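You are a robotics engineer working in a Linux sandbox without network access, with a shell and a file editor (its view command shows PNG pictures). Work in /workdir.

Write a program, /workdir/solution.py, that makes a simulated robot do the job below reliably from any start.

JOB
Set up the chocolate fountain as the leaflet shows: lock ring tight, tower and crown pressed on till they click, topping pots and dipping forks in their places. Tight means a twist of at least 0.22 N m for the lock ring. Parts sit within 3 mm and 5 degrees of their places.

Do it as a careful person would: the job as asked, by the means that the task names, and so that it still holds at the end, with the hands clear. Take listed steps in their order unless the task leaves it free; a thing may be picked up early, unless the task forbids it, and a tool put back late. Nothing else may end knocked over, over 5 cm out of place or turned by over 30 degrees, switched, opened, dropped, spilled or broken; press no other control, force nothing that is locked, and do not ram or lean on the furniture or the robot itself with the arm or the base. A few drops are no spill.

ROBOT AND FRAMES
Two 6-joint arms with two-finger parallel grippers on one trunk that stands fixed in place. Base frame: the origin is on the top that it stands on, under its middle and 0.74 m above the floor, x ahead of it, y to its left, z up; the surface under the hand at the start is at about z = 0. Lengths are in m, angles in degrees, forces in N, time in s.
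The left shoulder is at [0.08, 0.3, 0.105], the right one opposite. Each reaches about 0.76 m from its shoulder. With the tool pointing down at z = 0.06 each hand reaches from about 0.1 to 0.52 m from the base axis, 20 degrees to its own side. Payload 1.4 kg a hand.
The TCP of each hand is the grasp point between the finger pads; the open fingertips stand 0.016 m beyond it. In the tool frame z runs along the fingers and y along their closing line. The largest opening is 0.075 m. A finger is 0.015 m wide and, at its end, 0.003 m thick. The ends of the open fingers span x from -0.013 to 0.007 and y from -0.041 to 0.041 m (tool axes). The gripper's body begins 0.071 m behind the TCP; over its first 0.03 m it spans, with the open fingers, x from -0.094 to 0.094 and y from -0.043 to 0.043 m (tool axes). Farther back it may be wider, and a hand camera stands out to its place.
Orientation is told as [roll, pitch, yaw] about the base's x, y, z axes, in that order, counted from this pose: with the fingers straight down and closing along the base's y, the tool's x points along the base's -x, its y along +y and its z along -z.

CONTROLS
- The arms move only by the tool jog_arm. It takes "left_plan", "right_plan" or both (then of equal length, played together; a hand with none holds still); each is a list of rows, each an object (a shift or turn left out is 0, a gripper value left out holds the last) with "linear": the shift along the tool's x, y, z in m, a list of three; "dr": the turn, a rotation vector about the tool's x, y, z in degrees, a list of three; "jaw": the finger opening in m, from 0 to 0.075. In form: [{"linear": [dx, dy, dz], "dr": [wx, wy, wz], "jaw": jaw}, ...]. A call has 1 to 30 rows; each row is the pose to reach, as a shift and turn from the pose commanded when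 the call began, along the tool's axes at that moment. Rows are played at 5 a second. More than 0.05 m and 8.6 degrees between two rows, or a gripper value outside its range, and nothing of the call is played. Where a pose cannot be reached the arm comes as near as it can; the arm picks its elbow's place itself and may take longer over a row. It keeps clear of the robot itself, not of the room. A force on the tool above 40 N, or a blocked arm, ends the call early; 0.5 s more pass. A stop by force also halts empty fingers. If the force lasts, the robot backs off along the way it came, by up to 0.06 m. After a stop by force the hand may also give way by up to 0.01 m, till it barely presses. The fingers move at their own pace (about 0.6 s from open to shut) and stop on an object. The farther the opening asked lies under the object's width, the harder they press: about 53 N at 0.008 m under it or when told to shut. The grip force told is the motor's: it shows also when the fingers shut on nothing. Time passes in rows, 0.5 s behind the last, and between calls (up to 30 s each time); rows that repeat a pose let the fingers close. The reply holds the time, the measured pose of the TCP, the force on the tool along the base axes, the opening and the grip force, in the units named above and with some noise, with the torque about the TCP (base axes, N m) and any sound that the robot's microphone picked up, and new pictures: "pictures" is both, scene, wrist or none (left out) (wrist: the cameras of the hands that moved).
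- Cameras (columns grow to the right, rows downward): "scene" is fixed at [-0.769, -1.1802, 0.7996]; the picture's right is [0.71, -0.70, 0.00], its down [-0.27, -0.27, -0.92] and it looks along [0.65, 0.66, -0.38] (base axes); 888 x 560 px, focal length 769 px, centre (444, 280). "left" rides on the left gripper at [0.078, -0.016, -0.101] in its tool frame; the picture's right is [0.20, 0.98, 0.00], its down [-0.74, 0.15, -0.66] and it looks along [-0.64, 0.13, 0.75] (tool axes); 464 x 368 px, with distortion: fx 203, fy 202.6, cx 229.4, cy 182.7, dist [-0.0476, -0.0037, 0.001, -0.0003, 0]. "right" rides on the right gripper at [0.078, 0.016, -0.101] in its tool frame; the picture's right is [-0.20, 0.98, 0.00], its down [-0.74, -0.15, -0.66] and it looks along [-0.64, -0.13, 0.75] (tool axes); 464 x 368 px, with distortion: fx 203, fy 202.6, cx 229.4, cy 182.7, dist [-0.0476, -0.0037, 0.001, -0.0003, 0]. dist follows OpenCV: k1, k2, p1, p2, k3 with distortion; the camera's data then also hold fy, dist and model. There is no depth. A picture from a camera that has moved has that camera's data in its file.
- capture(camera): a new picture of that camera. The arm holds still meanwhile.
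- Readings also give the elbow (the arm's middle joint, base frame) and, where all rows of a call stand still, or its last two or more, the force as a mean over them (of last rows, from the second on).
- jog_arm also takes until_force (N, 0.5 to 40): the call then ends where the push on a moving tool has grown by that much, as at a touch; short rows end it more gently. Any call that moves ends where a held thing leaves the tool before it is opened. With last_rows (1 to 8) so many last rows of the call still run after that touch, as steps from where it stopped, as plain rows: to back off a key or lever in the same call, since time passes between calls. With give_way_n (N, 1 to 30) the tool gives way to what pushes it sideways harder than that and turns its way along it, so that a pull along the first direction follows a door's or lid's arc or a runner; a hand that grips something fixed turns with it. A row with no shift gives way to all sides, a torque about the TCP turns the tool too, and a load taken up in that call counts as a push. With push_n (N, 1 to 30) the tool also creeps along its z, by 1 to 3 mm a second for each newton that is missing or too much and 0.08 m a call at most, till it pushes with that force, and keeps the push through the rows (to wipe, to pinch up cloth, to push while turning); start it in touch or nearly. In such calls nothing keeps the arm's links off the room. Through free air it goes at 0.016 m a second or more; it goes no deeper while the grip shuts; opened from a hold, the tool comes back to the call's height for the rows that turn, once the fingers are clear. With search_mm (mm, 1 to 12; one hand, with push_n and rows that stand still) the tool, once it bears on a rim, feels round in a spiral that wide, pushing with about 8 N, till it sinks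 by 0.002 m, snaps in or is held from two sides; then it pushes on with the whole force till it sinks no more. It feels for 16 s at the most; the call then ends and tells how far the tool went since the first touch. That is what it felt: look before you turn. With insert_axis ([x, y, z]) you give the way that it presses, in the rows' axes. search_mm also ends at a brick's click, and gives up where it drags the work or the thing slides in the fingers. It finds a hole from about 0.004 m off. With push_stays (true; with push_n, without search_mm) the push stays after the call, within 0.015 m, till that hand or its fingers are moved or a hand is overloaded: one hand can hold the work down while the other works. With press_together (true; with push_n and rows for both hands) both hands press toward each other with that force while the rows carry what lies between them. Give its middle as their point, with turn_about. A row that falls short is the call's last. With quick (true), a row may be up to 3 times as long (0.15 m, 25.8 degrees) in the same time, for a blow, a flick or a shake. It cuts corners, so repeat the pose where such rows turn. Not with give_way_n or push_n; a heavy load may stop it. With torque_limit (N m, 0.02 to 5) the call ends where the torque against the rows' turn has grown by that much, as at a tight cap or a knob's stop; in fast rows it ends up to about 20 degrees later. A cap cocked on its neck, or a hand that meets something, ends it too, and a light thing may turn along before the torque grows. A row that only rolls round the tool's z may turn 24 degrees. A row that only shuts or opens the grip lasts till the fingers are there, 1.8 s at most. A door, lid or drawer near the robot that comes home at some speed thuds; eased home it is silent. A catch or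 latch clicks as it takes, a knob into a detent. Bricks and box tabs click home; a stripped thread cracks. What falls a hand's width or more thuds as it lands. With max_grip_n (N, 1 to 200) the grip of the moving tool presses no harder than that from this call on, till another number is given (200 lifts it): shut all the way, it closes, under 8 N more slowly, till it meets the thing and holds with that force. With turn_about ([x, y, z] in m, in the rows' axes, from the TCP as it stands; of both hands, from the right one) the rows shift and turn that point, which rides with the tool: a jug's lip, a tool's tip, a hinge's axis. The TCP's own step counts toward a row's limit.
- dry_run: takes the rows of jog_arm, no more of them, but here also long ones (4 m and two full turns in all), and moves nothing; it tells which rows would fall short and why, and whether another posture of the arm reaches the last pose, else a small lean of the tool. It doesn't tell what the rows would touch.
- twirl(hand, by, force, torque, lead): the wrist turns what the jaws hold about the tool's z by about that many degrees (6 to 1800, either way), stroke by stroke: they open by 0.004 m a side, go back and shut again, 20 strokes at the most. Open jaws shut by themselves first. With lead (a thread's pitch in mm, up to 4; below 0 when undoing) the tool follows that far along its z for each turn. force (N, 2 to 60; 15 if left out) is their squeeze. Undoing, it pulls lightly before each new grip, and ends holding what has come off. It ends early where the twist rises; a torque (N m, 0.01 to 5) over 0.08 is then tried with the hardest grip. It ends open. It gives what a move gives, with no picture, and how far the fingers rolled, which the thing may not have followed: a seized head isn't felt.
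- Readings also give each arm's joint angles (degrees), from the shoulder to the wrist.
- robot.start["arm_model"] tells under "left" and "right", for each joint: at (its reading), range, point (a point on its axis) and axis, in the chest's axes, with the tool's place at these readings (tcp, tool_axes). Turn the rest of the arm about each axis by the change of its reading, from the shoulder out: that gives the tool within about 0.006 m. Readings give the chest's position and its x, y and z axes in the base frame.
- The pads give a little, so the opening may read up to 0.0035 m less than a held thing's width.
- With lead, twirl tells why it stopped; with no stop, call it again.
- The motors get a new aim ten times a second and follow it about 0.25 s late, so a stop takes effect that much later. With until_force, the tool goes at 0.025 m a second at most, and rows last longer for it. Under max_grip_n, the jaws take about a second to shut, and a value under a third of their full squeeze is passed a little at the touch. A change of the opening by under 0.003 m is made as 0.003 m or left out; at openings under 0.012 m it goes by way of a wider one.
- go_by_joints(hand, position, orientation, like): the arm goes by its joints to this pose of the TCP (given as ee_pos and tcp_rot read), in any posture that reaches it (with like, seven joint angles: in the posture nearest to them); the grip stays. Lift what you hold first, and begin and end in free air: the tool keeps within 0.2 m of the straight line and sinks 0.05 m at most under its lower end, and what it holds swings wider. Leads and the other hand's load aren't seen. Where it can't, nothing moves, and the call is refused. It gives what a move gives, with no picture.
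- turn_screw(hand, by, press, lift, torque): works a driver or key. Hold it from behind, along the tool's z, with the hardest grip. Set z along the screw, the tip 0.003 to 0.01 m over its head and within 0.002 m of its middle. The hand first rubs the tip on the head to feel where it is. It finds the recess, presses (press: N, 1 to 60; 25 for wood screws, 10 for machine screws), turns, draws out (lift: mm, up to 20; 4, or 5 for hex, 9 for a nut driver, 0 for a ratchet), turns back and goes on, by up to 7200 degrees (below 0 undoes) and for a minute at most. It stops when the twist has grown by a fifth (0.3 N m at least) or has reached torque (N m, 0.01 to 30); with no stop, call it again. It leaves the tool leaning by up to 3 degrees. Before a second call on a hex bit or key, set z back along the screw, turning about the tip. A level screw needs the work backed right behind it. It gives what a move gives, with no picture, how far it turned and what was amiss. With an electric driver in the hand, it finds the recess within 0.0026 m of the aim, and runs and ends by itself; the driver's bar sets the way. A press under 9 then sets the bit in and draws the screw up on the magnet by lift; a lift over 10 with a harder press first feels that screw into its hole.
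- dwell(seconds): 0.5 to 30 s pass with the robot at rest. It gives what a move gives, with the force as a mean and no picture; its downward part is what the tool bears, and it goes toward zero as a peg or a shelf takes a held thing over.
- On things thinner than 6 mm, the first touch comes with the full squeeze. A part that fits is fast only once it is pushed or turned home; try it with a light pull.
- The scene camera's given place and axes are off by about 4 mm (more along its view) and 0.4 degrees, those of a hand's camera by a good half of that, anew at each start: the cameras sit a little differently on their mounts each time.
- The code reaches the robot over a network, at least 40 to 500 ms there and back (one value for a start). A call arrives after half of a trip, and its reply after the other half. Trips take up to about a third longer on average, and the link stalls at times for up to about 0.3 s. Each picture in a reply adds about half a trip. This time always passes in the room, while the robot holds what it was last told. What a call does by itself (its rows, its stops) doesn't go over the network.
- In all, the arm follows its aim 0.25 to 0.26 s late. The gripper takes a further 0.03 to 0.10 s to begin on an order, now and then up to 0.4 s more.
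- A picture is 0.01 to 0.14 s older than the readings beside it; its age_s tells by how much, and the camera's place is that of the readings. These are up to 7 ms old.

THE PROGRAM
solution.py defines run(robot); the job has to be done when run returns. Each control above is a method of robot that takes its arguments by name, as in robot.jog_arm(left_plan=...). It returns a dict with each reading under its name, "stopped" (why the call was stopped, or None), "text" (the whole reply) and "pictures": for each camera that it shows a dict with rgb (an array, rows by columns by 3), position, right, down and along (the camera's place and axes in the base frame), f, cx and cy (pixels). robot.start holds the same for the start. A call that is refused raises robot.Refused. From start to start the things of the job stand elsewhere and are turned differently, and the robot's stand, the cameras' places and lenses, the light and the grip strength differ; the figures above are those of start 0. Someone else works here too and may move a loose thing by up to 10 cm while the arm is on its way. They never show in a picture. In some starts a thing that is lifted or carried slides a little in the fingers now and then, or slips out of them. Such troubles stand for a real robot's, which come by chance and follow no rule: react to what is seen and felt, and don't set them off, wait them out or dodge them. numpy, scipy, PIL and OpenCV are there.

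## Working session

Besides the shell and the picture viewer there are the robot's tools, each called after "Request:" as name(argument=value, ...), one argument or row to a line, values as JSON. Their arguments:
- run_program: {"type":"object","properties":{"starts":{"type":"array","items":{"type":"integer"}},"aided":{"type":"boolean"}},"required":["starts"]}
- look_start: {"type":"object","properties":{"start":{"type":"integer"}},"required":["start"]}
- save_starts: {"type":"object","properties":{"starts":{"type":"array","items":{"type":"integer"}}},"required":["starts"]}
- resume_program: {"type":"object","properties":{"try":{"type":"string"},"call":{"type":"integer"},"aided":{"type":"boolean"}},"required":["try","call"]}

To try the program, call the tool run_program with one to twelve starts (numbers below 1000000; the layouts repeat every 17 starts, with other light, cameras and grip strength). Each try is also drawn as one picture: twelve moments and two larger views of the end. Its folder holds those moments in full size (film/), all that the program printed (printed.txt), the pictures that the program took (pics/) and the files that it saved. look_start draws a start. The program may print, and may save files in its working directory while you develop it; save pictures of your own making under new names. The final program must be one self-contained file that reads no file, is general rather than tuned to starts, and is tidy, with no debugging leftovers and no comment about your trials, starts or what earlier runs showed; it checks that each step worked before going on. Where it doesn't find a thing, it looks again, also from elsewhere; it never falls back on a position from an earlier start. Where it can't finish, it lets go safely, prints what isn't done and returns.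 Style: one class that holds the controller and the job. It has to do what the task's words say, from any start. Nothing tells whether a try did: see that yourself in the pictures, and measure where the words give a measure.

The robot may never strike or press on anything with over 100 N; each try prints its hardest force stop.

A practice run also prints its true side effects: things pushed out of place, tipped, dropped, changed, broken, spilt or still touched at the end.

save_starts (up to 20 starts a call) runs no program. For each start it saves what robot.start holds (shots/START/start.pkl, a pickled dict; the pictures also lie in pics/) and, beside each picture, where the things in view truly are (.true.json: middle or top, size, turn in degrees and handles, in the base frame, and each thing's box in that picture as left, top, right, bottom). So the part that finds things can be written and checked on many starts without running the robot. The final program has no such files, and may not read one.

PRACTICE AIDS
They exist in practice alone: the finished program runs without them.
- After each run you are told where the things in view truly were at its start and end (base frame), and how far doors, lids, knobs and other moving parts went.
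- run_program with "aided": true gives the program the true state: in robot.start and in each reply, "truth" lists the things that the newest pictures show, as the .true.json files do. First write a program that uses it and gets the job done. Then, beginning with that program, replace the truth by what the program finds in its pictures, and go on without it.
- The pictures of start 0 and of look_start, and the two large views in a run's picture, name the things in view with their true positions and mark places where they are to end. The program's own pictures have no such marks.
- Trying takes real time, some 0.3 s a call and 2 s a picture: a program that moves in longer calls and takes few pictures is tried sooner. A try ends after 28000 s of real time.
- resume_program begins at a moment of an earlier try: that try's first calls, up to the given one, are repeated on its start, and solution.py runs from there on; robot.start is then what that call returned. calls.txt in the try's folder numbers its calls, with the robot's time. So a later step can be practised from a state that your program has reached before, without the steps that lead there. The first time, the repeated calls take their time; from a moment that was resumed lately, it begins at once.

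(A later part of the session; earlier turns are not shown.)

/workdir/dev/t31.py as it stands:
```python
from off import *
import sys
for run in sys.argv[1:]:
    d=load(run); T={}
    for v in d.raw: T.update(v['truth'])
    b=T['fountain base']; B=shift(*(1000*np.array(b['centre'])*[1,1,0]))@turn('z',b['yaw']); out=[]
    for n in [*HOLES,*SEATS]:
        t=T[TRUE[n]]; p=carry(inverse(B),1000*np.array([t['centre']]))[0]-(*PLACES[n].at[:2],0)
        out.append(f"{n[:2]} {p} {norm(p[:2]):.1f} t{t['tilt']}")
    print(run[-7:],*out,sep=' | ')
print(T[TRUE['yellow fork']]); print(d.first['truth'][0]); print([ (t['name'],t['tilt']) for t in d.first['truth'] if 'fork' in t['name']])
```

Request:
run_program(
  starts=[80,81,82,83,84,85,86,87,88,89,90,91],
  aided=true,
)

```text
start 80: the program ran to its end; ended at 1559 s after 698 calls; force stops 0; side effects: none; picture: runs/037_start80/film.png
truly, at the start (base frame, m): fountain base middle [0.225, -0.02, 0.06], turned -90.0 degrees; fountain basin middle [0.268, 0.329, 0.023], turned -175.0 degrees; auger middle [0.36, -0.155, 0.07], turned -90.0 degrees; large tier middle [0.245, -0.275, 0.023], turned -90.0 degrees; medium tier middle [0.29, -0.396, 0.022], turned -90.0 degrees; small tier middle [0.355, -0.317, 0.021], turned -90.0 degrees; pink topping pot middle [0.428, 0.246, 0.024], turned 2.0 degrees; white topping pot middle [0.412, 0.367, 0.024], turned -26.0 degrees; red dipping fork middle [0.432, -0.422, 0.066], turned -90.0 degrees; teal dipping fork middle [0.432, -0.338, 0.066], turned -90.0 degrees; yellow dipping fork middle [0.432, -0.38, 0.066], turned -90.0 degrees; lock ring middle [0.396, -0.047, 0.019], turned -69.0 degrees; fountain tower middle [0.37, -0.207, 0.029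], turned 152.0 degrees; fountain crown middle [0.361, 0.156, 0.019], turned -155.0 degrees; fork holder middle [0.432, -0.38, 0.023], turned 0.0 degrees; red checked napkin middle [0.293, 0.513, 0.02], its own corners [[0.188, 0.536, 0.001], [0.243, 0.462, 0.001], [0.254, 0.433, 0.001], [0.405, 0.583, 0.001]], 26% lying open
truly, at the end (base frame, m): fountain base middle [0.225, -0.02, 0.06], turned -90.0 degrees; fountain basin middle [0.224, -0.019, 0.093], turned 93.0 degrees; large tier middle [0.225, -0.019, 0.128], turned -15.0 degrees; medium tier middle [0.225, -0.02, 0.159], turned 54.0 degrees; small tier middle [0.225, -0.02, 0.19], turned -29.0 degrees; pink topping pot middle [0.191, 0.103, 0.034], turned -68.0 degrees; white topping pot middle [0.259, 0.103, 0.034], turned 23.0 degrees; red dipping fork middle [0.184, -0.142, 0.074], turned -105.0 degrees; teal dipping fork middle [0.224, -0.143, 0.074], turned -69.0 degrees; yellow dipping fork middle [0.263, -0.144, 0.074], turned -46.0 degrees; lock ring middle [0.225, -0.02, 0.092], turned -70.0 degrees; fountain tower middle [0.225, -0.02, 0.155], turned -49.0 degrees; fountain crown middle [0.225, -0.02, 0.218], turned 169.0 degrees; fork holder middle [0.432, -0.38, 0.023], turned 0.0 degrees; red checked napkin middle [0.293, 0.513, 0.02], its own corners [[0.188, 0.536, 0.001], [0.243, 0.462, 0.001], [0.254, 0.433, 0.001], [0.405, 0.583, 0.001]], 26% lying open; pink t-shirt middle [0.266, -0.579, 0.032], its own corners (two of the hem, then the upper outer ends) [[0.27, -0.658, 0.001], [0.262, -0.586, 0.001], [0.364, -0.53, 0.001], [0.189, -0.634, 0.001]], the middle of its top edge [0.288, -0.495, 0.005], 20% lying open
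The fountain is set up.

start 81: the program ran to its end; ended at 1348 s after 667 calls; force stops 0; side effects: none; picture: runs/037_start81/film.png
truly, at the start (base frame, m): fountain base middle [0.228, 0.031, 0.06], turned 76.0 degrees; fountain basin middle [0.252, 0.339, 0.023], turned 87.0 degrees; auger middle [0.41, -0.105, 0.07], turned -90.0 degrees; large tier middle [0.295, -0.225, 0.023], turned -90.0 degrees; medium tier middle [0.34, -0.346, 0.022], turned -90.0 degrees; small tier middle [0.405, -0.267, 0.021], turned -90.0 degrees; pink topping pot middle [0.463, 0.328, 0.024], turned 5.0 degrees; white topping pot middle [0.454, 0.424, 0.024], turned 138.0 degrees; red dipping fork middle [0.482, -0.372, 0.066], turned -90.0 degrees; teal dipping fork middle [0.482, -0.288, 0.066], turned -90.0 degrees; yellow dipping fork middle [0.482, -0.33, 0.066], turned -90.0 degrees; fountain tower middle [0.475, -0.174, 0.029], turned -65.0 degrees; fountain crown middle [0.472, 0.068, 0.019], turned 44.0 degrees; fork holder middle [0.482, -0.33, 0.023], turned 0.0 degrees; pink t-shirt middle [0.316, -0.529, 0.032], its own corners (two of the hem, then the upper outer ends) [[0.32, -0.608, 0.001], [0.312, -0.536, 0.001], [0.414, -0.48, 0.001], [0.239, -0.584, 0.001]], the middle of its top edge [0.338, -0.445, 0.005], 20% lying open; red checked napkin middle [0.343, 0.563, 0.02], its own corners [[0.238, 0.586, 0.001], [0.293, 0.512, 0.001], [0.304, 0.483, 0.001], [0.455, 0.633, 0.001]], 26% lying open
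truly, at the end (base frame, m): fountain base middle [0.228, 0.031, 0.06], turned 75.0 degrees; fountain basin middle [0.229, 0.031, 0.093], turned 2.0 degrees; large tier middle [0.229, 0.031, 0.128], turned -44.0 degrees; medium tier middle [0.229, 0.031, 0.159], turned 49.0 degrees; small tier middle [0.228, 0.03, 0.19], turned -34.0 degrees; white topping pot middle [0.164, -0.079, 0.034], turned -66.0 degrees; red dipping fork middle [0.297, 0.143, 0.074], turned -34.0 degrees; teal dipping fork middle [0.257, 0.152, 0.074], turned -44.0 degrees; yellow dipping fork middle [0.218, 0.162, 0.074], turned -19.0 degrees; fountain tower middle [0.228, 0.031, 0.155], turned 47.0 degrees; fountain crown middle [0.228, 0.031, 0.218], turned 65.0 degrees; pink t-shirt middle [0.316, -0.529, 0.032], its own corners (two of the hem, then the upper outer ends) [[0.32, -0.608, 0.001], [0.312, -0.536, 0.001], [0.414, -0.48, 0.001], [0.239, -0.584, 0.001]], the middle of its top edge [0.338, -0.445, 0.005], 20% lying open; fork holder middle [0.482, -0.33, 0.023], turned 0.0 degrees; red checked napkin middle [0.343, 0.563, 0.02], its own corners [[0.238, 0.586, 0.001], [0.293, 0.512, 0.001], [0.304, 0.483, 0.001], [0.455, 0.633, 0.001]], 26% lying open
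The fountain is set up.

start 82: the program ran to its end; ended at 1319 s after 627 calls; force stops 0; side effects: none; picture: runs/037_start82/film.png
truly, at the start (base frame, m): fountain base middle [0.183, 0.043, 0.06], turned -103.0 degrees; fountain basin middle [0.305, 0.349, 0.023], turned 176.0 degrees; auger middle [0.41, -0.105, 0.07], turned -90.0 degrees; large tier middle [0.295, -0.225, 0.023], turned -90.0 degrees; medium tier middle [0.34, -0.346, 0.022], turned -90.0 degrees; small tier middle [0.405, -0.267, 0.021], turned -90.0 degrees; pink topping pot middle [0.552, 0.363, 0.016], turned -13.0 degrees; white topping pot middle [0.523, 0.455, 0.022], turned 57.0 degrees; red dipping fork middle [0.482, -0.372, 0.066], turned -90.0 degrees; teal dipping fork middle [0.482, -0.288, 0.066], turned -90.0 degrees; yellow dipping fork middle [0.482, -0.33, 0.066], turned -90.0 degrees; lock ring middle [0.358, 0.194, 0.019], turned 159.0 degrees; fountain tower middle [0.361, -0.039, 0.029], turned -135.0 degrees; fountain crown middle [0.486, 0.23, 0.019], turned -20.0 degrees; fork holder middle [0.482, -0.33, 0.023], turned 0.0 degrees; pink t-shirt middle [0.316, -0.529, 0.032], its own corners (two of the hem, then the upper outer ends) [[0.32, -0.608, 0.001], [0.312, -0.536, 0.001], [0.414, -0.48, 0.001], [0.239, -0.584, 0.001]], the middle of its top edge [0.338, -0.445, 0.005], 20% lying open
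truly, at the end (base frame, m): fountain base middle [0.183, 0.043, 0.06], turned -103.0 degrees; fountain basin middle [0.182, 0.043, 0.093], turned 57.0 degrees; large tier middle [0.183, 0.044, 0.128], turned -41.0 degrees; medium tier middle [0.183, 0.043, 0.159], turned 72.0 degrees; small tier middle [0.183, 0.043, 0.19], turned -24.0 degrees; pink topping pot middle [0.176, 0.169, 0.034], turned -110.0 degrees; white topping pot middle [0.243, 0.155, 0.034], turned -52.0 degrees; red dipping fork middle [0.115, -0.068, 0.074], turned 21.0 degrees; teal dipping fork middle [0.154, -0.076, 0.074], turned -28.0 degrees; yellow dipping fork middle [0.194, -0.087, 0.074], turned -33.0 degrees; lock ring middle [0.183, 0.043, 0.092], turned 98.0 degrees; fountain tower middle [0.183, 0.043, 0.155], turned 123.0 degrees; fountain crown middle [0.183, 0.043, 0.218], turned -72.0 degrees; pink t-shirt middle [0.316, -0.529, 0.032], its own corners (two of the hem, then the upper outer ends) [[0.32, -0.608, 0.001], [0.312, -0.536, 0.001], [0.414, -0.48, 0.001], [0.239, -0.584, 0.001]], the middle of its top edge [0.338, -0.445, 0.005], 20% lying open; red checked napkin middle [0.343, 0.563, 0.02], its own corners [[0.238, 0.586, 0.001], [0.293, 0.512, 0.001], [0.304, 0.483, 0.001], [0.455, 0.633, 0.001]], 26% lying open; fork holder middle [0.482, -0.33, 0.023], turned 0.0 degrees
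The fountain is set up.

start 83: the program ran to its end; ended at 1296 s after 652 calls; force stops 0; side effects: none; picture: runs/037_start83/film.png
truly, at the start (base frame, m): fountain base middle [0.289, -0.081, 0.06], turned -9.0 degrees; fountain basin middle [0.218, 0.236, 0.023], turned 80.0 degrees; auger middle [0.41, -0.205, 0.07], turned -90.0 degrees; large tier middle [0.295, -0.325, 0.023], turned -90.0 degrees; medium tier middle [0.353, -0.474, 0.022], turned -91.0 degrees; small tier middle [0.405, -0.367, 0.021], turned -90.0 degrees; pink topping pot middle [0.523, 0.222, 0.022], turned -107.0 degrees; white topping pot middle [0.41, 0.302, 0.024], turned 119.0 degrees; red dipping fork middle [0.482, -0.472, 0.066], turned -90.0 degrees; teal dipping fork middle [0.482, -0.388, 0.066], turned -90.0 degrees; yellow dipping fork middle [0.482, -0.43, 0.066], turned -90.0 degrees; lock ring middle [0.353, 0.052, 0.019], turned -180.0 degrees; fountain tower middle [0.465, -0.267, 0.029], turned 48.0 degrees; fountain crown middle [0.394, 0.15, 0.019], turned -154.0 degrees; pink t-shirt middle [0.316, -0.629, 0.032], its own corners (two of the hem, then the upper outer ends) [[0.32, -0.708, 0.001], [0.312, -0.636, 0.001], [0.414, -0.58, 0.001], [0.239, -0.684, 0.001]], the middle of its top edge [0.338, -0.545, 0.005], 20% lying open; red checked napkin middle [0.343, 0.463, 0.02], its own corners [[0.238, 0.486, 0.001], [0.293, 0.412, 0.001], [0.304, 0.383, 0.001], [0.455, 0.533, 0.001]], 26% lying open
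truly, at the end (base frame, m): fountain base middle [0.289, -0.081, 0.06], turned -9.0 degrees; fountain basin middle [0.29, -0.081, 0.093], turned 14.0 degrees; large tier middle [0.289, -0.08, 0.128], turned -23.0 degrees; medium tier middle [0.289, -0.081, 0.159], turned -93.0 degrees; small tier middle [0.289, -0.081, 0.19], turned -31.0 degrees; pink topping pot middle [0.162, -0.096, 0.034], turned -111.0 degrees; white topping pot middle [0.173, -0.028, 0.034], turned 49.0 degrees; red dipping fork middle [0.405, -0.138, 0.074], turned -28.0 degrees; teal dipping fork middle [0.412, -0.1, 0.074], turned -43.0 degrees; yellow dipping fork middle [0.417, -0.059, 0.074], turned -23.0 degrees; lock ring middle [0.289, -0.081, 0.092], turned -161.0 degrees; fountain tower middle [0.289, -0.081, 0.155], turned 101.0 degrees; fountain crown middle [0.289, -0.081, 0.218], turned -162.0 degrees; red checked napkin middle [0.343, 0.463, 0.02], its own corners [[0.238, 0.486, 0.001], [0.293, 0.412, 0.001], [0.304, 0.383, 0.001], [0.455, 0.533, 0.001]], 26% lying open; fork holder middle [0.481, -0.43, 0.023], turned 0.0 degrees; pink t-shirt middle [0.316, -0.629, 0.032], its own corners (two of the hem, then the upper outer ends) [[0.32, -0.708, 0.001], [0.312, -0.636, 0.001], [0.414, -0.58, 0.001], [0.239, -0.684, 0.001]], the middle of its top edge [0.338, -0.545, 0.005], 20% lying open
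The fountain is set up.

start 84: the program ran to its end; ended at 2059 s after 931 calls; force stops 0; side effects: none; picture: runs/037_start84/film.png
truly, at the start (base frame, m): fountain base middle [0.215, 0.036, 0.06], turned 110.0 degrees; fountain basin middle [0.305, 0.315, 0.023], turned -90.0 degrees; auger middle [0.41, -0.105, 0.07], turned -90.0 degrees; large tier middle [0.295, -0.225, 0.023], turned -90.0 degrees; medium tier middle [0.34, -0.346, 0.022], turned -90.0 degrees; small tier middle [0.405, -0.267, 0.021], turned -90.0 degrees; pink topping pot middle [0.529, 0.354, 0.021], turned 52.0 degrees; white topping pot middle [0.347, 0.438, 0.024], turned 169.0 degrees; red dipping fork middle [0.482, -0.372, 0.066], turned -90.0 degrees; teal dipping fork middle [0.482, -0.288, 0.066], turned -90.0 degrees; yellow dipping fork middle [0.482, -0.33, 0.066], turned -90.0 degrees; lock ring middle [0.465, 0.051, 0.019], turned 97.0 degrees; fountain tower middle [0.412, -0.182, 0.029], turned -156.0 degrees; fountain crown middle [0.471, 0.18, 0.019], turned -156.0 degrees; fork holder middle [0.482, -0.33, 0.023], turned 0.0 degrees; pink t-shirt middle [0.316, -0.529, 0.032], its own corners (two of the hem, then the upper outer ends) [[0.32, -0.608, 0.001], [0.312, -0.536, 0.001], [0.414, -0.48, 0.001], [0.239, -0.584, 0.001]], the middle of its top edge [0.338, -0.445, 0.005], 20% lying open
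truly, at the end (base frame, m): fountain base middle [0.215, 0.036, 0.06], turned 110.0 degrees; fountain basin middle [0.214, 0.036, 0.093], turned -174.0 degrees; large tier middle [0.215, 0.036, 0.128], turned -41.0 degrees; medium tier middle [0.215, 0.036, 0.159], turned 59.0 degrees; small tier middle [0.215, 0.035, 0.19], turned -29.0 degrees; pink topping pot middle [0.289, -0.068, 0.034], turned 36.0 degrees; white topping pot middle [0.224, -0.091, 0.034], turned 94.0 degrees; red dipping fork middle [0.209, 0.167, 0.074], turned -42.0 degrees; teal dipping fork middle [0.171, 0.155, 0.074], turned -49.0 degrees; yellow dipping fork middle [0.136, 0.141, 0.074], turned 42.0 degrees; lock ring middle [0.215, 0.036, 0.092], turned 62.0 degrees; fountain tower middle [0.215, 0.036, 0.155], turned -58.0 degrees; fountain crown middle [0.215, 0.036, 0.218], turned 165.0 degrees; pink t-shirt middle [0.316, -0.529, 0.032], its own corners (two of the hem, then the upper outer ends) [[0.32, -0.608, 0.001], [0.312, -0.536, 0.001], [0.414, -0.48, 0.001], [0.239, -0.584, 0.001]], the middle of its top edge [0.338, -0.445, 0.005], 20% lying open; fork holder middle [0.45, -0.323, 0.023], turned -11.0 degrees; red checked napkin middle [0.343, 0.563, 0.02], its own corners [[0.238, 0.586, 0.001], [0.293, 0.512, 0.001], [0.304, 0.483, 0.001], [0.455, 0.633, 0.001]], 26% lying open
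The fountain is set up.

start 85: the program ran to its end; ended at 1323 s after 701 calls; force stops 0; side effects: none; picture: runs/037_start85/film.png
truly, at the start (base frame, m): fountain base middle [0.227, 0.022, 0.06], turned -105.0 degrees; fountain basin middle [0.277, 0.324, 0.023], turned 47.0 degrees; auger middle [0.41, -0.105, 0.07], turned -90.0 degrees; large tier middle [0.295, -0.225, 0.023], turned -90.0 degrees; medium tier middle [0.34, -0.346, 0.022], turned -90.0 degrees; small tier middle [0.405, -0.267, 0.021], turned -90.0 degrees; pink topping pot middle [0.483, 0.308, 0.024], turned -54.0 degrees; white topping pot middle [0.523, 0.441, 0.022], turned 40.0 degrees; red dipping fork middle [0.482, -0.372, 0.066], turned -90.0 degrees; teal dipping fork middle [0.482, -0.288, 0.066], turned -90.0 degrees; yellow dipping fork middle [0.482, -0.33, 0.066], turned -90.0 degrees; lock ring middle [0.47, 0.173, 0.019], turned -101.0 degrees; fountain tower middle [0.458, -0.152, 0.029], turned 97.0 degrees; fountain crown middle [0.438, 0.049, 0.019], turned 37.0 degrees; fork holder middle [0.482, -0.33, 0.023], turned 0.0 degrees; pink t-shirt middle [0.316, -0.529, 0.032], its own corners (two of the hem, then the upper outer ends) [[0.32, -0.608, 0.001], [0.312, -0.536, 0.001], [0.414, -0.48, 0.001], [0.239, -0.584, 0.001]], the middle of its top edge [0.338, -0.445, 0.005], 20% lying open
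truly, at the end (base frame, m): fountain base middle [0.227, 0.022, 0.06], turned -105.0 degrees; fountain basin middle [0.227, 0.023, 0.093], turned -29.0 degrees; large tier middle [0.227, 0.022, 0.128], turned -84.0 degrees; medium tier middle [0.228, 0.022, 0.159], turned 55.0 degrees; small tier middle [0.226, 0.022, 0.19], turned -36.0 degrees; pink topping pot middle [0.226, 0.149, 0.034], turned -138.0 degrees; white topping pot middle [0.292, 0.131, 0.034], turned -67.0 degrees; red dipping fork middle [0.156, -0.09, 0.074], turned -10.0 degrees; teal dipping fork middle [0.192, -0.096, 0.074], turned -40.0 degrees; yellow dipping fork middle [0.231, -0.107, 0.074], turned -35.0 degrees; lock ring middle [0.227, 0.022, 0.092], turned -147.0 degrees; fountain tower middle [0.227, 0.022, 0.155], turned 145.0 degrees; fountain crown middle [0.227, 0.022, 0.218], turned 20.0 degrees; pink t-shirt middle [0.316, -0.529, 0.032], its own corners (two of the hem, then the upper outer ends) [[0.32, -0.608, 0.001], [0.312, -0.536, 0.001], [0.414, -0.48, 0.001], [0.239, -0.584, 0.001]], the middle of its top edge [0.338, -0.445, 0.005], 20% lying open; fork holder middle [0.482, -0.33, 0.023], turned 0.0 degrees
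The fountain is set up.

start 86: the program ran to its end; ended at 1475 s after 694 calls; force stops 0; side effects: none; picture: runs/037_start86/film.png
truly, at the start (base frame, m): fountain base middle [0.242, 0.106, 0.06], turned -13.0 degrees; fountain basin middle [0.217, 0.398, 0.023], turned 95.0 degrees; auger middle [0.41, -0.055, 0.07], turned -90.0 degrees; large tier middle [0.295, -0.175, 0.023], turned -90.0 degrees; medium tier middle [0.34, -0.296, 0.022], turned -90.0 degrees; small tier middle [0.405, -0.217, 0.021], turned -90.0 degrees; pink topping pot middle [0.483, 0.379, 0.024], turned -136.0 degrees; white topping pot middle [0.4, 0.439, 0.024], turned 75.0 degrees; red dipping fork middle [0.482, -0.322, 0.066], turned -90.0 degrees; teal dipping fork middle [0.482, -0.238, 0.066], turned -90.0 degrees; yellow dipping fork middle [0.482, -0.28, 0.066], turned -90.0 degrees; lock ring middle [0.483, 0.111, 0.019], turned 10.0 degrees; fountain tower middle [0.487, -0.018, 0.029], turned -81.0 degrees; fountain crown middle [0.414, 0.271, 0.019], turned 150.0 degrees; fork holder middle [0.482, -0.28, 0.023], turned 0.0 degrees; pink t-shirt middle [0.316, -0.479, 0.032], its own corners (two of the hem, then the upper outer ends) [[0.32, -0.558, 0.001], [0.312, -0.486, 0.001], [0.414, -0.43, 0.001], [0.239, -0.534, 0.001]], the middle of its top edge [0.338, -0.395, 0.005], 20% lying open
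truly, at the end (base frame, m): fountain base middle [0.248, 0.114, 0.06], turned -16.0 degrees; fountain basin middle [0.249, 0.114, 0.093], turned -7.0 degrees; large tier middle [0.249, 0.113, 0.128], turned -70.0 degrees; medium tier middle [0.249, 0.114, 0.159], turned 49.0 degrees; small tier middle [0.247, 0.114, 0.19], turned -41.0 degrees; white topping pot middle [0.14, 0.18, 0.034], turned -25.0 degrees; red dipping fork middle [0.355, 0.042, 0.074], turned 4.0 degrees; teal dipping fork middle [0.367, 0.081, 0.074], turned -39.0 degrees; yellow dipping fork middle [0.382, 0.118, 0.074], turned -32.0 degrees; lock ring middle [0.248, 0.114, 0.092], turned 73.0 degrees; fountain tower middle [0.248, 0.114, 0.155], turned 49.0 degrees; fountain crown middle [0.248, 0.114, 0.218], turned 110.0 degrees; pink t-shirt middle [0.316, -0.479, 0.032], its own corners (two of the hem, then the upper outer ends) [[0.32, -0.558, 0.001], [0.312, -0.486, 0.001], [0.414, -0.43, 0.001], [0.239, -0.534, 0.001]], the middle of its top edge [0.338, -0.395, 0.005], 20% lying open; fork holder middle [0.481, -0.28, 0.023], turned 0.0 degrees; red checked napkin middle [0.343, 0.613, 0.02], its own corners [[0.238, 0.636, 0.001], [0.293, 0.562, 0.001], [0.304, 0.533, 0.001], [0.455, 0.683, 0.001]], 26% lying open
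The fountain is set up.

start 87: the program ran to its end; ended at 1570 s after 754 calls; force stops 0; side effects: none; picture: runs/037_start87/film.png
truly, at the start (base frame, m): fountain base middle [0.198, 0.025, 0.06], turned -81.0 degrees; fountain basin middle [0.267, 0.347, 0.023], turned 113.0 degrees; auger middle [0.407, -0.112, 0.07], turned -90.0 degrees; large tier middle [0.293, -0.233, 0.023], turned -90.0 degrees; medium tier middle [0.339, -0.354, 0.022], turned -90.0 degrees; small tier middle [0.403, -0.274, 0.021], turned -90.0 degrees; pink topping pot middle [0.443, 0.313, 0.024], turned -90.0 degrees; white topping pot middle [0.408, 0.429, 0.024], turned -178.0 degrees; red dipping fork middle [0.481, -0.378, 0.066], turned -90.0 degrees; teal dipping fork middle [0.48, -0.294, 0.066], turned -90.0 degrees; yellow dipping fork middle [0.481, -0.336, 0.066], turned -90.0 degrees; lock ring middle [0.435, 0.033, 0.019], turned 77.0 degrees; fountain tower middle [0.366, -0.051, 0.029], turned 163.0 degrees; fountain crown middle [0.478, 0.22, 0.019], turned 179.0 degrees; fork holder middle [0.481, -0.336, 0.023], turned 0.0 degrees; pink t-shirt middle [0.316, -0.529, 0.032], its own corners (two of the hem, then the upper outer ends) [[0.32, -0.608, 0.001], [0.312, -0.536, 0.001], [0.414, -0.48, 0.001], [0.239, -0.584, 0.001]], the middle of its top edge [0.338, -0.445, 0.005], 20% lying open
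truly, at the end (base frame, m): fountain base middle [0.198, 0.025, 0.06], turned -81.0 degrees; fountain basin middle [0.198, 0.026, 0.093], turned 109.0 degrees; large tier middle [0.198, 0.025, 0.128], turned -35.0 degrees; medium tier middle [0.197, 0.026, 0.159], turned 64.0 degrees; small tier middle [0.198, 0.024, 0.19], turned -30.0 degrees; pink topping pot middle [0.144, 0.14, 0.034], turned 135.0 degrees; white topping pot middle [0.211, 0.151, 0.034], turned 38.0 degrees; red dipping fork middle [0.176, -0.102, 0.074], turned -62.0 degrees; teal dipping fork middle [0.215, -0.096, 0.074], turned -48.0 degrees; yellow dipping fork middle [0.255, -0.089, 0.073], turned -46.0 degrees; lock ring middle [0.198, 0.025, 0.092], turned 42.0 degrees; fountain tower middle [0.198, 0.025, 0.155], turned -59.0 degrees; fountain crown middle [0.198, 0.025, 0.218], turned 130.0 degrees; pink t-shirt middle [0.316, -0.529, 0.032], its own corners (two of the hem, then the upper outer ends) [[0.32, -0.608, 0.001], [0.312, -0.536, 0.001], [0.414, -0.48, 0.001], [0.239, -0.584, 0.001]], the middle of its top edge [0.338, -0.445, 0.005], 20% lying open; red checked napkin middle [0.343, 0.563, 0.02], its own corners [[0.238, 0.586, 0.001], [0.293, 0.512, 0.001], [0.304, 0.483, 0.001], [0.455, 0.633, 0.001]], 26% lying open; fork holder middle [0.481, -0.336, 0.023], turned 0.0 degrees
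The fountain is set up.

start 88: the program ran to its end; ended at 1710 s after 739 calls; force stops 0; side effects: none; picture: runs/037_start88/film.png
truly, at the start (base frame, m): fountain base middle [0.235, 0.065, 0.06], turned 88.0 degrees; fountain basin middle [0.24, 0.342, 0.023], turned 86.0 degrees; auger middle [0.41, -0.105, 0.07], turned -90.0 degrees; large tier middle [0.295, -0.225, 0.023], turned -90.0 degrees; medium tier middle [0.34, -0.346, 0.022], turned -90.0 degrees; small tier middle [0.405, -0.267, 0.021], turned -90.0 degrees; pink topping pot middle [0.524, 0.323, 0.022], turned -146.0 degrees; white topping pot middle [0.43, 0.433, 0.024], turned 31.0 degrees; red dipping fork middle [0.482, -0.372, 0.066], turned -90.0 degrees; teal dipping fork middle [0.482, -0.288, 0.066], turned -90.0 degrees; yellow dipping fork middle [0.482, -0.33, 0.066], turned -90.0 degrees; lock ring middle [0.445, 0.097, 0.019], turned 105.0 degrees; fountain tower middle [0.465, 0.026, 0.029], turned 73.0 degrees; fountain crown middle [0.433, 0.211, 0.019], turned 170.0 degrees; fork holder middle [0.482, -0.33, 0.023], turned 0.0 degrees; pink t-shirt middle [0.316, -0.529, 0.032], its own corners (two of the hem, then the upper outer ends) [[0.32, -0.608, 0.001], [0.312, -0.536, 0.001], [0.414, -0.48, 0.001], [0.239, -0.584, 0.001]], the middle of its top edge [0.338, -0.445, 0.005], 20% lying open
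truly, at the end (base frame, m): fountain base middle [0.235, 0.065, 0.06], turned 88.0 degrees; fountain basin middle [0.236, 0.064, 0.093], turned 40.0 degrees; large tier middle [0.235, 0.064, 0.128], turned -76.0 degrees; medium tier middle [0.235, 0.064, 0.159], turned 50.0 degrees; small tier middle [0.235, 0.064, 0.19], turned -32.0 degrees; white topping pot middle [0.196, -0.056, 0.034], turned 30.0 degrees; red dipping fork middle [0.278, 0.186, 0.074], turned 64.0 degrees; teal dipping fork middle [0.241, 0.191, 0.074], turned -77.0 degrees; yellow dipping fork middle [0.201, 0.193, 0.074], turned -21.0 degrees; lock ring middle [0.235, 0.065, 0.092], turned 72.0 degrees; fountain tower middle [0.235, 0.065, 0.155], turned 165.0 degrees; fountain crown middle [0.235, 0.065, 0.218], turned 142.0 degrees; pink t-shirt middle [0.316, -0.529, 0.032], its own corners (two of the hem, then the upper outer ends) [[0.32, -0.608, 0.001], [0.312, -0.536, 0.001], [0.414, -0.48, 0.001], [0.239, -0.584, 0.001]], the middle of its top edge [0.338, -0.445, 0.005], 20% lying open; fork holder middle [0.48, -0.33, 0.023], turned 0.0 degrees; red checked napkin middle [0.343, 0.563, 0.02], its own corners [[0.238, 0.586, 0.001], [0.293, 0.512, 0.001], [0.304, 0.483, 0.001], [0.455, 0.633, 0.001]], 26% lying open
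The fountain is set up.

start 89: the program ran to its end; ended at 1453 s after 635 calls; force stops 0; side effects: none; picture: runs/037_start89/film.png
truly, at the start (base frame, m): fountain base middle [0.275, 0.03, 0.06], turned -90.0 degrees; fountain basin middle [0.27, 0.328, 0.023], turned -154.0 degrees; auger middle [0.41, -0.105, 0.07], turned -90.0 degrees; large tier middle [0.295, -0.225, 0.023], turned -90.0 degrees; medium tier middle [0.34, -0.346, 0.022], turned -90.0 degrees; small tier middle [0.405, -0.267, 0.021], turned -90.0 degrees; pink topping pot middle [0.528, 0.287, 0.021], turned -90.0 degrees; white topping pot middle [0.423, 0.376, 0.024], turned -4.0 degrees; red dipping fork middle [0.482, -0.372, 0.066], turned -90.0 degrees; teal dipping fork middle [0.482, -0.288, 0.066], turned -90.0 degrees; yellow dipping fork middle [0.482, -0.33, 0.066], turned -90.0 degrees; lock ring middle [0.387, 0.038, 0.019], turned 168.0 degrees; fountain tower middle [0.477, -0.156, 0.029], turned -30.0 degrees; fountain crown middle [0.48, 0.14, 0.019], turned 85.0 degrees; fork holder middle [0.482, -0.33, 0.023], turned 0.0 degrees; pink t-shirt middle [0.316, -0.529, 0.032], its own corners (two of the hem, then the upper outer ends) [[0.32, -0.608, 0.001], [0.312, -0.536, 0.001], [0.414, -0.48, 0.001], [0.239, -0.584, 0.001]], the middle of its top edge [0.338, -0.445, 0.005], 20% lying open
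truly, at the end (base frame, m): fountain base middle [0.275, 0.03, 0.06], turned -90.0 degrees; fountain basin middle [0.276, 0.03, 0.093], turned 128.0 degrees; large tier middle [0.276, 0.031, 0.128], turned -50.0 degrees; medium tier middle [0.275, 0.03, 0.159], turned 57.0 degrees; small tier middle [0.275, 0.03, 0.19], turned -40.0 degrees; pink topping pot middle [0.241, 0.152, 0.034], turned -144.0 degrees; white topping pot middle [0.31, 0.152, 0.034], turned 87.0 degrees; red dipping fork middle [0.235, -0.094, 0.074], turned -36.0 degrees; teal dipping fork middle [0.274, -0.093, 0.074], turned -60.0 degrees; yellow dipping fork middle [0.313, -0.093, 0.074], turned -45.0 degrees; lock ring middle [0.275, 0.03, 0.092], turned -160.0 degrees; fountain tower middle [0.275, 0.03, 0.155], turned -23.0 degrees; fountain crown middle [0.275, 0.03, 0.218], turned 56.0 degrees; pink t-shirt middle [0.316, -0.529, 0.032], its own corners (two of the hem, then the upper outer ends) [[0.32, -0.608, 0.001], [0.312, -0.536, 0.001], [0.414, -0.48, 0.001], [0.239, -0.584, 0.001]], the middle of its top edge [0.338, -0.445, 0.005], 20% lying open; red checked napkin middle [0.343, 0.563, 0.02], its own corners [[0.238, 0.586, 0.001], [0.293, 0.512, 0.001], [0.304, 0.483, 0.001], [0.455, 0.633, 0.001]], 26% lying open; fork holder middle [0.482, -0.33, 0.023], turned 0.0 degrees
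The fountain is set up.

start 90: the program ran to its end; ended at 1404 s after 619 calls; force stops 0; side effects: none; picture: runs/037_start90/film.png
truly, at the start (base frame, m): fountain base middle [0.253, 0.044, 0.06], turned -90.0 degrees; fountain basin middle [0.225, 0.35, 0.023], turned -170.0 degrees; auger middle [0.41, -0.105, 0.07], turned -90.0 degrees; large tier middle [0.295, -0.225, 0.023], turned -90.0 degrees; medium tier middle [0.34, -0.346, 0.022], turned -90.0 degrees; small tier middle [0.405, -0.267, 0.021], turned -90.0 degrees; pink topping pot middle [0.552, 0.346, 0.016], turned -85.0 degrees; white topping pot middle [0.433, 0.38, 0.024], turned -136.0 degrees; red dipping fork middle [0.482, -0.372, 0.066], turned -90.0 degrees; teal dipping fork middle [0.482, -0.288, 0.066], turned -90.0 degrees; yellow dipping fork middle [0.482, -0.33, 0.066], turned -90.0 degrees; lock ring middle [0.494, 0.078, 0.019], turned 1.0 degrees; fountain tower middle [0.426, -0.045, 0.029], turned -64.0 degrees; fountain crown middle [0.421, 0.056, 0.019], turned 50.0 degrees; fork holder middle [0.482, -0.33, 0.023], turned 0.0 degrees; pink t-shirt middle [0.316, -0.529, 0.032], its own corners (two of the hem, then the upper outer ends) [[0.32, -0.608, 0.001], [0.312, -0.536, 0.001], [0.414, -0.48, 0.001], [0.239, -0.584, 0.001]], the middle of its top edge [0.338, -0.445, 0.005], 20% lying open
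truly, at the end (base frame, m): fountain base middle [0.253, 0.044, 0.06], turned -90.0 degrees; fountain basin middle [0.252, 0.045, 0.093], turned 94.0 degrees; large tier middle [0.253, 0.045, 0.128], turned -46.0 degrees; medium tier middle [0.253, 0.044, 0.159], turned 65.0 degrees; small tier middle [0.253, 0.044, 0.19], turned -31.0 degrees; pink topping pot middle [0.219, 0.167, 0.034], turned -170.0 degrees; white topping pot middle [0.288, 0.166, 0.034], turned -56.0 degrees; red dipping fork middle [0.211, -0.079, 0.074], turned -36.0 degrees; teal dipping fork middle [0.252, -0.079, 0.074], turned -76.0 degrees; yellow dipping fork middle [0.292, -0.08, 0.074], turned -50.0 degrees; lock ring middle [0.253, 0.044, 0.092], turned 6.0 degrees; fountain tower middle [0.253, 0.044, 0.155], turned -151.0 degrees; fountain crown middle [0.253, 0.044, 0.218], turned 46.0 degrees; pink t-shirt middle [0.316, -0.529, 0.032], its own corners (two of the hem, then the upper outer ends) [[0.32, -0.608, 0.001], [0.312, -0.536, 0.001], [0.414, -0.48, 0.001], [0.239, -0.584, 0.001]], the middle of its top edge [0.338, -0.445, 0.005], 20% lying open; fork holder middle [0.482, -0.33, 0.023], turned 0.0 degrees; red checked napkin middle [0.343, 0.563, 0.02], its own corners [[0.238, 0.586, 0.001], [0.293, 0.512, 0.001], [0.304, 0.483, 0.001], [0.455, 0.633, 0.001]], 26% lying open
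The fountain is set up.

start 91: the program ran to its end; ended at 1322 s after 612 calls; force stops 0; side effects: none; picture: runs/037_start91/film.png
truly, at the start (base frame, m): fountain base middle [0.225, 0.08, 0.06], turned -90.0 degrees; fountain basin middle [0.255, 0.365, 0.023], turned -90.0 degrees; auger middle [0.36, -0.055, 0.07], turned -90.0 degrees; large tier middle [0.245, -0.175, 0.023], turned -90.0 degrees; medium tier middle [0.29, -0.296, 0.022], turned -90.0 degrees; small tier middle [0.355, -0.217, 0.021], turned -90.0 degrees; pink topping pot middle [0.481, 0.417, 0.021], turned 78.0 degrees; white topping pot middle [0.392, 0.471, 0.024], turned -147.0 degrees; red dipping fork middle [0.432, -0.322, 0.066], turned -90.0 degrees; teal dipping fork middle [0.432, -0.238, 0.066], turned -90.0 degrees; yellow dipping fork middle [0.432, -0.28, 0.066], turned -90.0 degrees; lock ring middle [0.346, 0.1, 0.019], turned 44.0 degrees; fountain tower middle [0.437, -0.093, 0.029], turned -87.0 degrees; fountain crown middle [0.429, 0.123, 0.019], turned -15.0 degrees; fork holder middle [0.432, -0.28, 0.023], turned 0.0 degrees; pink t-shirt middle [0.266, -0.479, 0.032], its own corners (two of the hem, then the upper outer ends) [[0.27, -0.558, 0.001], [0.262, -0.486, 0.001], [0.364, -0.43, 0.001], [0.189, -0.534, 0.001]], the middle of its top edge [0.288, -0.395, 0.005], 20% lying open
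truly, at the end (base frame, m): fountain base middle [0.225, 0.08, 0.06], turned -90.0 degrees; fountain basin middle [0.224, 0.08, 0.093], turned -176.0 degrees; large tier middle [0.225, 0.08, 0.128], turned -73.0 degrees; medium tier middle [0.225, 0.081, 0.159], turned 57.0 degrees; small tier middle [0.225, 0.08, 0.19], turned -83.0 degrees; pink topping pot middle [0.191, 0.202, 0.034], turned -22.0 degrees; white topping pot middle [0.26, 0.202, 0.034], turned -96.0 degrees; red dipping fork middle [0.187, -0.043, 0.074], turned -5.0 degrees; teal dipping fork middle [0.224, -0.045, 0.074], turned -79.0 degrees; yellow dipping fork middle [0.264, -0.043, 0.074], turned -45.0 degrees; lock ring middle [0.225, 0.08, 0.092], turned -152.0 degrees; fountain tower middle [0.225, 0.08, 0.155], turned -10.0 degrees; fountain crown middle [0.225, 0.08, 0.218], turned -39.0 degrees; pink t-shirt middle [0.266, -0.479, 0.032], its own corners (two of the hem, then the upper outer ends) [[0.27, -0.558, 0.001], [0.262, -0.486, 0.001], [0.364, -0.43, 0.001], [0.189, -0.534, 0.001]], the middle of its top edge [0.288, -0.395, 0.005], 20% lying open; fork holder middle [0.432, -0.28, 0.023], turned 0.0 degrees; red checked napkin middle [0.293, 0.613, 0.02], its own corners [[0.188, 0.636, 0.001], [0.243, 0.562, 0.001], [0.254, 0.533, 0.001], [0.405, 0.683, 0.001]], 26% lying open
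The fountain is set up.
```

```bash
cd /workdir; for r in runs/037_*; do echo "== $r $(tail -1 $r/dev.txt | cut -c1-60)"; sed 's/  */ /g' $r/dev.txt | grep -E "FORGET|thud|WRONG|CRASH|SEARCH BASE|NO ROUTE" | cut -c1-150 | head -12; grep upright $r/dev.txt | sed 's/  */ /g' | awk '{n=NF; match($0,/\[[^]]*\] \[[^]]*\] lean/); split(substr($0,RSTART+1,RLENGTH),a,"]"); k=split(a[1],b," "); printf "%s:%s/%s ", substr($3,1,1), b[k], ($n=="(old)"? $(n-1)"o":$n)} END{print ""}'; done; cd dev; python t31.py 037_start8{0,1,2,3,4,5,6,7,8,9} 037_start9{0,1} | head -12
```

```text
== runs/037_start80 [698] CK end t=1559 wall 4448 cpu 601 rss 274 free 2535
[87] SEARCH white pot 0/63 7s WRONG [198.1 386.3 18.7] lean 15.9 true [187 387 24] 0
[216] FORGET tower [ 142.5 -188.1 28.2] lean 95.8 true [ 119 -225 29] 95
y:4.1/2 y:2.8/3 t:2.2/3 r:3.6/4 y:1.7/2 t:2.1/2 r:3.3/4 y:3./2 t:2.3/2 r:1.6/4 
== runs/037_start81 [667] CK end t=1348 wall 4203 cpu 622 rss 266 free 1940
[220] FORGET tower [ 248.3 -204.9 29.3] lean 94.3 true [ 192 -240 29] 95
[288] NO ROUTE right 0 [ 75.5 -17.7 159.9 -60.7 119.4 -4. ] [62.3 3.9 74.6 67.4 90.4 0.3] [ 9.6 27.8]
[446] NO ROUTE left 0 [-12.1 31.4 75.4 74.9 87.9 -96. ] [74.2 38.6 63.8 79. 87.8 -8.8] [-6.7 -7. ]
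[446] NO ROUTE left 1 [-12.1 31.4 75.4 74.9 87.9 -96. ] [74.2 38.6 63.8 79. 87.8 -8.8] [-6.7 -7. ]
[446] NO ROUTE left 2 [-12.1 31.4 75.4 74.9 87.9 -96. ] [74.2 38.6 63.8 79. 87.8 -8.8] [-6.7 -7. ]
[446] NO ROUTE left 3 [-12.1 31.4 75.4 74.9 87.9 -96. ] [74.2 38.6 63.8 79. 87.8 -8.8] [-6.7 -7. ]
[472] NO ROUTE left 0 [32.4 34.9 69.4 78.8 88.6 75.5] [ 79.8 27.9 80.6 73.5 88.1 -87.8] [-3.1 -7. ]
[472] NO ROUTE left 1 [32.4 34.9 69.4 78.8 88.6 75.5] [ 79.8 27.9 80.6 73.5 88.1 -87.8] [-3.1 -7. ]
[472] NO ROUTE left 2 [32.4 34.9 69.4 78.8 88.6 75.5] [ 79.8 27.9 80.6 73.5 88.1 -87.8] [-3.1 -7. ]
[508] NO ROUTE left 0 [ 1. 37. 65.8 79.8 88.3 -62.6] [ 70.3 41.5 58.6 81.2 86.5 -67.7] [-2.2 -7. ]
[508] NO ROUTE left 1 [ 1. 37. 65.8 79.8 88.3 -62.6] [ 70.3 41.5 58.6 81.2 86.5 -67.7] [-2.2 -7. ]
[508] NO ROUTE left 2 [ 1. 37. 65.8 79.8 88.3 -62.6] [ 70.3 41.5 58.6 81.2 86.5 -67.7] [-2.2 -7. ]
y:2.7/3 t:1.6/2 r:0.1/0 y:3.8/3 t:1.7/2 r:0.2/0 y:3.6/3 t:1.6/2 r:0.3/0 
== runs/037_start82 [627] CK end t=1319 wall 3984 cpu 506 rss 275 free 1160
[224] FORGET tower [178.9 -80.8 29. ] lean 93.9 true [126 -42 29] 95
y:0.3/1 t:3.2/3 r:4.1/4 r:3.5/3 y:0.8/0 t:2.2/3 r:3.5/3 y:0.8/0 t:3.4/3 r:3.5/3 
== runs/037_start83 [652] CK end t=1296 wall 4206 cpu 563 rss 272 free 2109
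[219] FORGET tower [ 160.2 -167.4 26.9] lean 95.1 true [ 151 -160 29] 95
[262] NO ROUTE right 0 [ 68.5 -41.2 161.6 -40.6 137.3 0.4] [44. -8.5 85. 66.3 88.8 0.1] [11.1 26. ]
[491] NO ROUTE left 0 [10. 22.4 89.9 34.3 94.8 13.2] [ 83.3 27.5 80.8 64.8 116.4 83.8] [-0.6 -7. ]
[491] NO ROUTE left 1 [10. 22.4 89.9 34.3 94.8 13.2] [ 83.3 27.5 80.8 64.8 116.4 83.8] [-0.6 -7. ]
[491] NO ROUTE left 2 [10. 22.4 89.9 34.3 94.8 13.2] [ 83.3 27.5 80.8 64.8 116.4 83.8] [-0.6 -7. ]
y:2.9/3 t:0.2/0 r:2./2 y:3.3/3 t:0.6/0 r:2.1/2 y:3./3 t:0.4/0 r:2./2 
== runs/037_start84 [931] CK end t=2059 wall 4979 cpu 655 rss 379 free 3331
[87] SEARCH tower 0/39 6s WRONG [136.1 403.1 67.9] lean 1.4 true [ 197 -218 29] 95
[87] SEARCH white pot 0/25 7s WRONG [0.347, 0.438, 0.024]
[135] SEARCH white pot 0/27 8s WRONG [0.347, 0.438, 0.024]
[183] SEARCH white pot 0/29 10s WRONG [0.347, 0.438, 0.024]
[317] FORGET tower [136.7 402.6 67.9] lean 1.4 true [ 197 -218 29] 95
[331] SEARCH tower 0/39 3s WRONG [134.2 403.3 67.8] lean 1.7 true [ 197 -218 29] 95
[334] FORGET tower [134.2 403.3 67.8] lean 1.7 true [ 197 -218 29] 95
[347] SEARCH tower 0/35 17s WRONG [0.412, -0.182, 0.029]
[660] FORGET pink pot [316.9 315.3 22.5] lean 13.2 true [315 318 21] 14
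[739] NO ROUTE right 0 [-4. 13.7 86.3 48.2 90.8 1.5] [81.2 24.5 65.5 60.2 87.1 -1.1] [ 6.4 17.8]
[739] NO ROUTE right 1 [-4. 13.7 86.3 48.2 90.8 1.5] [81.2 24.5 65.5 60.2 87.1 -1.1] [ 6.4 17.8]
[739] NO ROUTE right 2 [-4. 13.7 86.3 48.2 90.8 1.5] [81.2 24.5 65.5 60.2 87.1 -1.1] [ 6.4 17.8]
y:2.5/5 t:1.7/2 r:2./1 y:3.5/3 t:2.5/2 r:0.6/0 y:3.1/3 t:2.3/2 r:0.6/0 
== runs/037_start85 [701] CK end t=1323 wall 4159 cpu 538 rss 281 free 1550
[288] FORGET large tier [ 63.5 -247.1 21.5] lean 0.3 true [ 11 -276 23] 0
y:4.6/4 y:3.5/2 t:3.6/4 r:2.8/3 y:1.8/2 t:4.3/4 t:2.9/3 r:2.7/3 y:3./2 t:2.8/3 r:2.7/3 
== runs/037_start86 [694] CK end t=1475 wall 4513 cpu 606 rss 275 free 2744
[255] FORGET tower [ 238.1 -130.9 27.1] lean 93.9 true [ 180 -149 29] 95
[483] NO ROUTE left 0 [-11.3 31.8 78. 77.2 101.4 -58.1] [ 89.4 -19.9 136.3 69.7 99.5 -58.3] [-0.6 -7. ]
[483] NO ROUTE left 1 [-11.3 31.8 78. 77.2 101.4 -58.1] [ 89.4 -19.9 136.3 69.7 99.5 -58.3] [-0.6 -7. ]
[483] NO ROUTE left 2 [-11.3 31.8 78. 77.2 101.4 -58.1] [ 89.4 -19.9 136.3 69.7 99.5 -58.3] [-0.6 -7. ]
y:2.9/3 t:4.4/4 t:1.7/3 r:2.5/3 y:3.4/3 t:2.5/3 r:2.3/3 y:3.7/3 t:2.3/3 r:2.1/3 
== runs/037_start87 [754] CK end t=1570 wall 4715 cpu 641 rss 271 free 2971
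y:4.6/4 y:2.9/4 t:4.9/5 t:4.3/4 t:1.2/4 r:4./4 r:3.8/4 y:2.8/5 t:4.1/4 r:3.5/4 y:3.1/5 t:4./4 r:3.7/4 
== runs/037_start88 [739] CK end t=1710 wall 4907 cpu 673 rss 266 free 3141
[87] FORGET basin [ 4.7 277.6 22.7] lean 0.6 true [ 41 239 23] 0
[432] NO ROUTE left 0 [-13.9 31.8 74.2 76.7 88.5 -74.9] [66.6 37.3 66.9 79.1 88.8 3.3] [-3. -7.]
[432] NO ROUTE left 1 [-13.9 31.8 74.2 76.7 88.5 -74.9] [66.6 37.3 66.9 79.1 88.8 3.3] [-3. -7.]
[493] NO ROUTE left 0 [27.6 30.5 77. 75.5 89.6 64.2] [ 63.9 40.5 62. 81.5 89.4 -63.9] [-3.5 -7. ]
[539] NO ROUTE right 0 [-3.8 16.5 82.6 52.1 89.5 -2.9] [74.1 40.1 42.4 66.9 91.1 2.3] [ 9.2 17.8]
y:2.8/3 t:0.8/2 r:3.1/3 y:2.9/3 t:0.9/2 r:3.2/3 y:4.3/3 y:4.8/5 y:3.3/3 t:1.9/2 r:2.2/3 
== runs/037_start89 [635] CK end t=1453 wall 4247 cpu 551 rss 274 free 2333
[114] FORGET lock ring [110.5 8.8 18.8] lean 0.2 true [112 8 19] 0
[230] FORGET tower [ 204.2 -184.9 28.4] lean 94.6 true [ 178 -246 29] 95
y:2.4/3 t:3.2/3 r:1.6/1 y:2.5/3 t:3.6/3 r:1.8/1 y:2.9/3 t:3.7/3 r:2./1 
== runs/037_start90 [619] CK end t=1404 wall 4201 cpu 523 rss 272 free 1753
[252] NO ROUTE right 0 [ 71.6 -19.5 147.5 -37.2 114.4 3.8] [61.6 8.7 67.7 65.8 89.9 -1.5] [13. 27.8]
y:4.1/2 y:1.9/2 t:2./2 r:3.9/3 y:0.6/0 t:1.8/2 r:3.3/3 y:0.5/0 t:1.7/2 r:3.1/3 
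== runs/037_start91 [612] CK end t=1322 wall 4054 cpu 505 rss 265 free 1366
y:2.8/3 t:0.5/0 r:4.2/3 r:2.3/2 y:2.2/3 t:0.5/0 r:1.9/2 y:2.4/3 t:0.5/0 r:2./2 
start80 | ye [-1.4 -2.  74. ] 2.4 t2 | te [-2.4 -1.  74. ] 2.6 t2 | re [-3.4 -1.  74. ] 3.5 t4 | wh [ 1.3 -0.5 34. ] 1.4 t0 | pi [ 1.3  0.5 34. ] 1.4 t0
start81 | ye [-1.5  3.6 74. ] 3.8 t3 | te [-1.   3.3 74. ] 3.5 t2 | re [ 0.6  2.3 74. ] 2.4 t0 | wh [ 1.5 -1.2 34. ] 1.9 t0 | pi [ 2.1 -0.3 34. ] 2.2 t0
start82 | ye [-1.2 -0.  74. ] 1.2 t0 | te [-2.9 -1.5 74. ] 3.3 t3 | re [-1.9 -1.3 74. ] 2.3 t3 | wh [ 1.7 -1.2 34. ] 2.1 t0 | pi [ 3.1 -0.7 34. ] 3.2 t0
start83 | ye [-2.4  1.8 74. ] 3.0 t3 | te [-0.9  0.5 74. ] 1.1 t0 | re [-1.9  1.8 74. ] 2.7 t2 | wh [ 1.4 -0.3 34. ] 1.5 t0 | pi [ 1.2 -0.2 34. ] 1.2 t0
start84 | ye [ 0.3 -1.7 74. ] 1.7 t3 | te [ 1.5  0.6 74. ] 1.6 t2 | re [-0.2  0.8 74. ] 0.9 t0 | wh [ 1.9  0.5 34. ] 1.9 t0 | pi [ 1.3  0.5 34. ] 1.4 t0
start85 | ye [-1.8 -2.7 74. ] 3.3 t2 | te [-2.4 -3.3 74. ] 4.0 t3 | re [ 1.2  0.4 74. ] 1.2 t3 | wh [ 2.2  0.1 34. ] 2.2 t0 | pi [ 1.9  0.7 34. ] 2.0 t0
start86 | ye [ 2.3  0.8 74. ] 2.4 t3 | te [-1.9  1.1 74. ] 2.2 t3 | re [-2.7  0.3 74. ] 2.7 t3 | wh [ 2.3 -0.8 34. ] 2.4 t0 | pi [ 2.6  1.7 34. ] 3.1 t0
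start87 | ye [-3.9 -1.5 73. ] 4.2 t5 | te [-3.2 -2.1 74. ] 3.9 t4 | re [-3.4 -1.6 74. ] 3.8 t4 | wh [ 1.9 -1.9 34. ] 2.7 t0 | pi [ 2.3 -0.8 34. ] 2.4 t0
start88 | ye [ 1.3 -1.6 74. ] 2.0 t3 | te [ 0.7 -1.6 74. ] 1.8 t2 | re [-3.   1.2 74. ] 3.2 t3 | wh [ 2.   0.3 34. ] 2.0 t0 | pi [ 1.4  0.2 34. ] 1.4 t0
start89 | ye [-2.4 -2.  74. ] 3.1 t3 | te [-2.4 -1.  74. ] 2.6 t3 | re [-1.4  0.  74. ] 1.4 t1 | wh [ 2.3  0.5 34. ] 2.4 t0 | pi [ 2.3  0.5 34. ] 2.4 t0
start90 | ye [-1.4 -1.  74. ] 1.7 t0 | te [-2.4 -1.  74. ] 2.6 t2 | re [-2.4 -2.  74. ] 3.1 t3 | wh [ 2.3  0.5 34. ] 2.4 t0 | pi [ 1.3  0.5 34. ] 1.4 t0
start91 | ye [-2.4 -1.  74. ] 2.6 t3 | te [-0.4 -1.  74. ] 1.1 t0 | re [-2.4  2.  74. ] 3.1 t2 | wh [ 2.3  0.5 34. ] 2.4 t0 | pi [ 2.3  0.5 34. ] 2.4 t0
```

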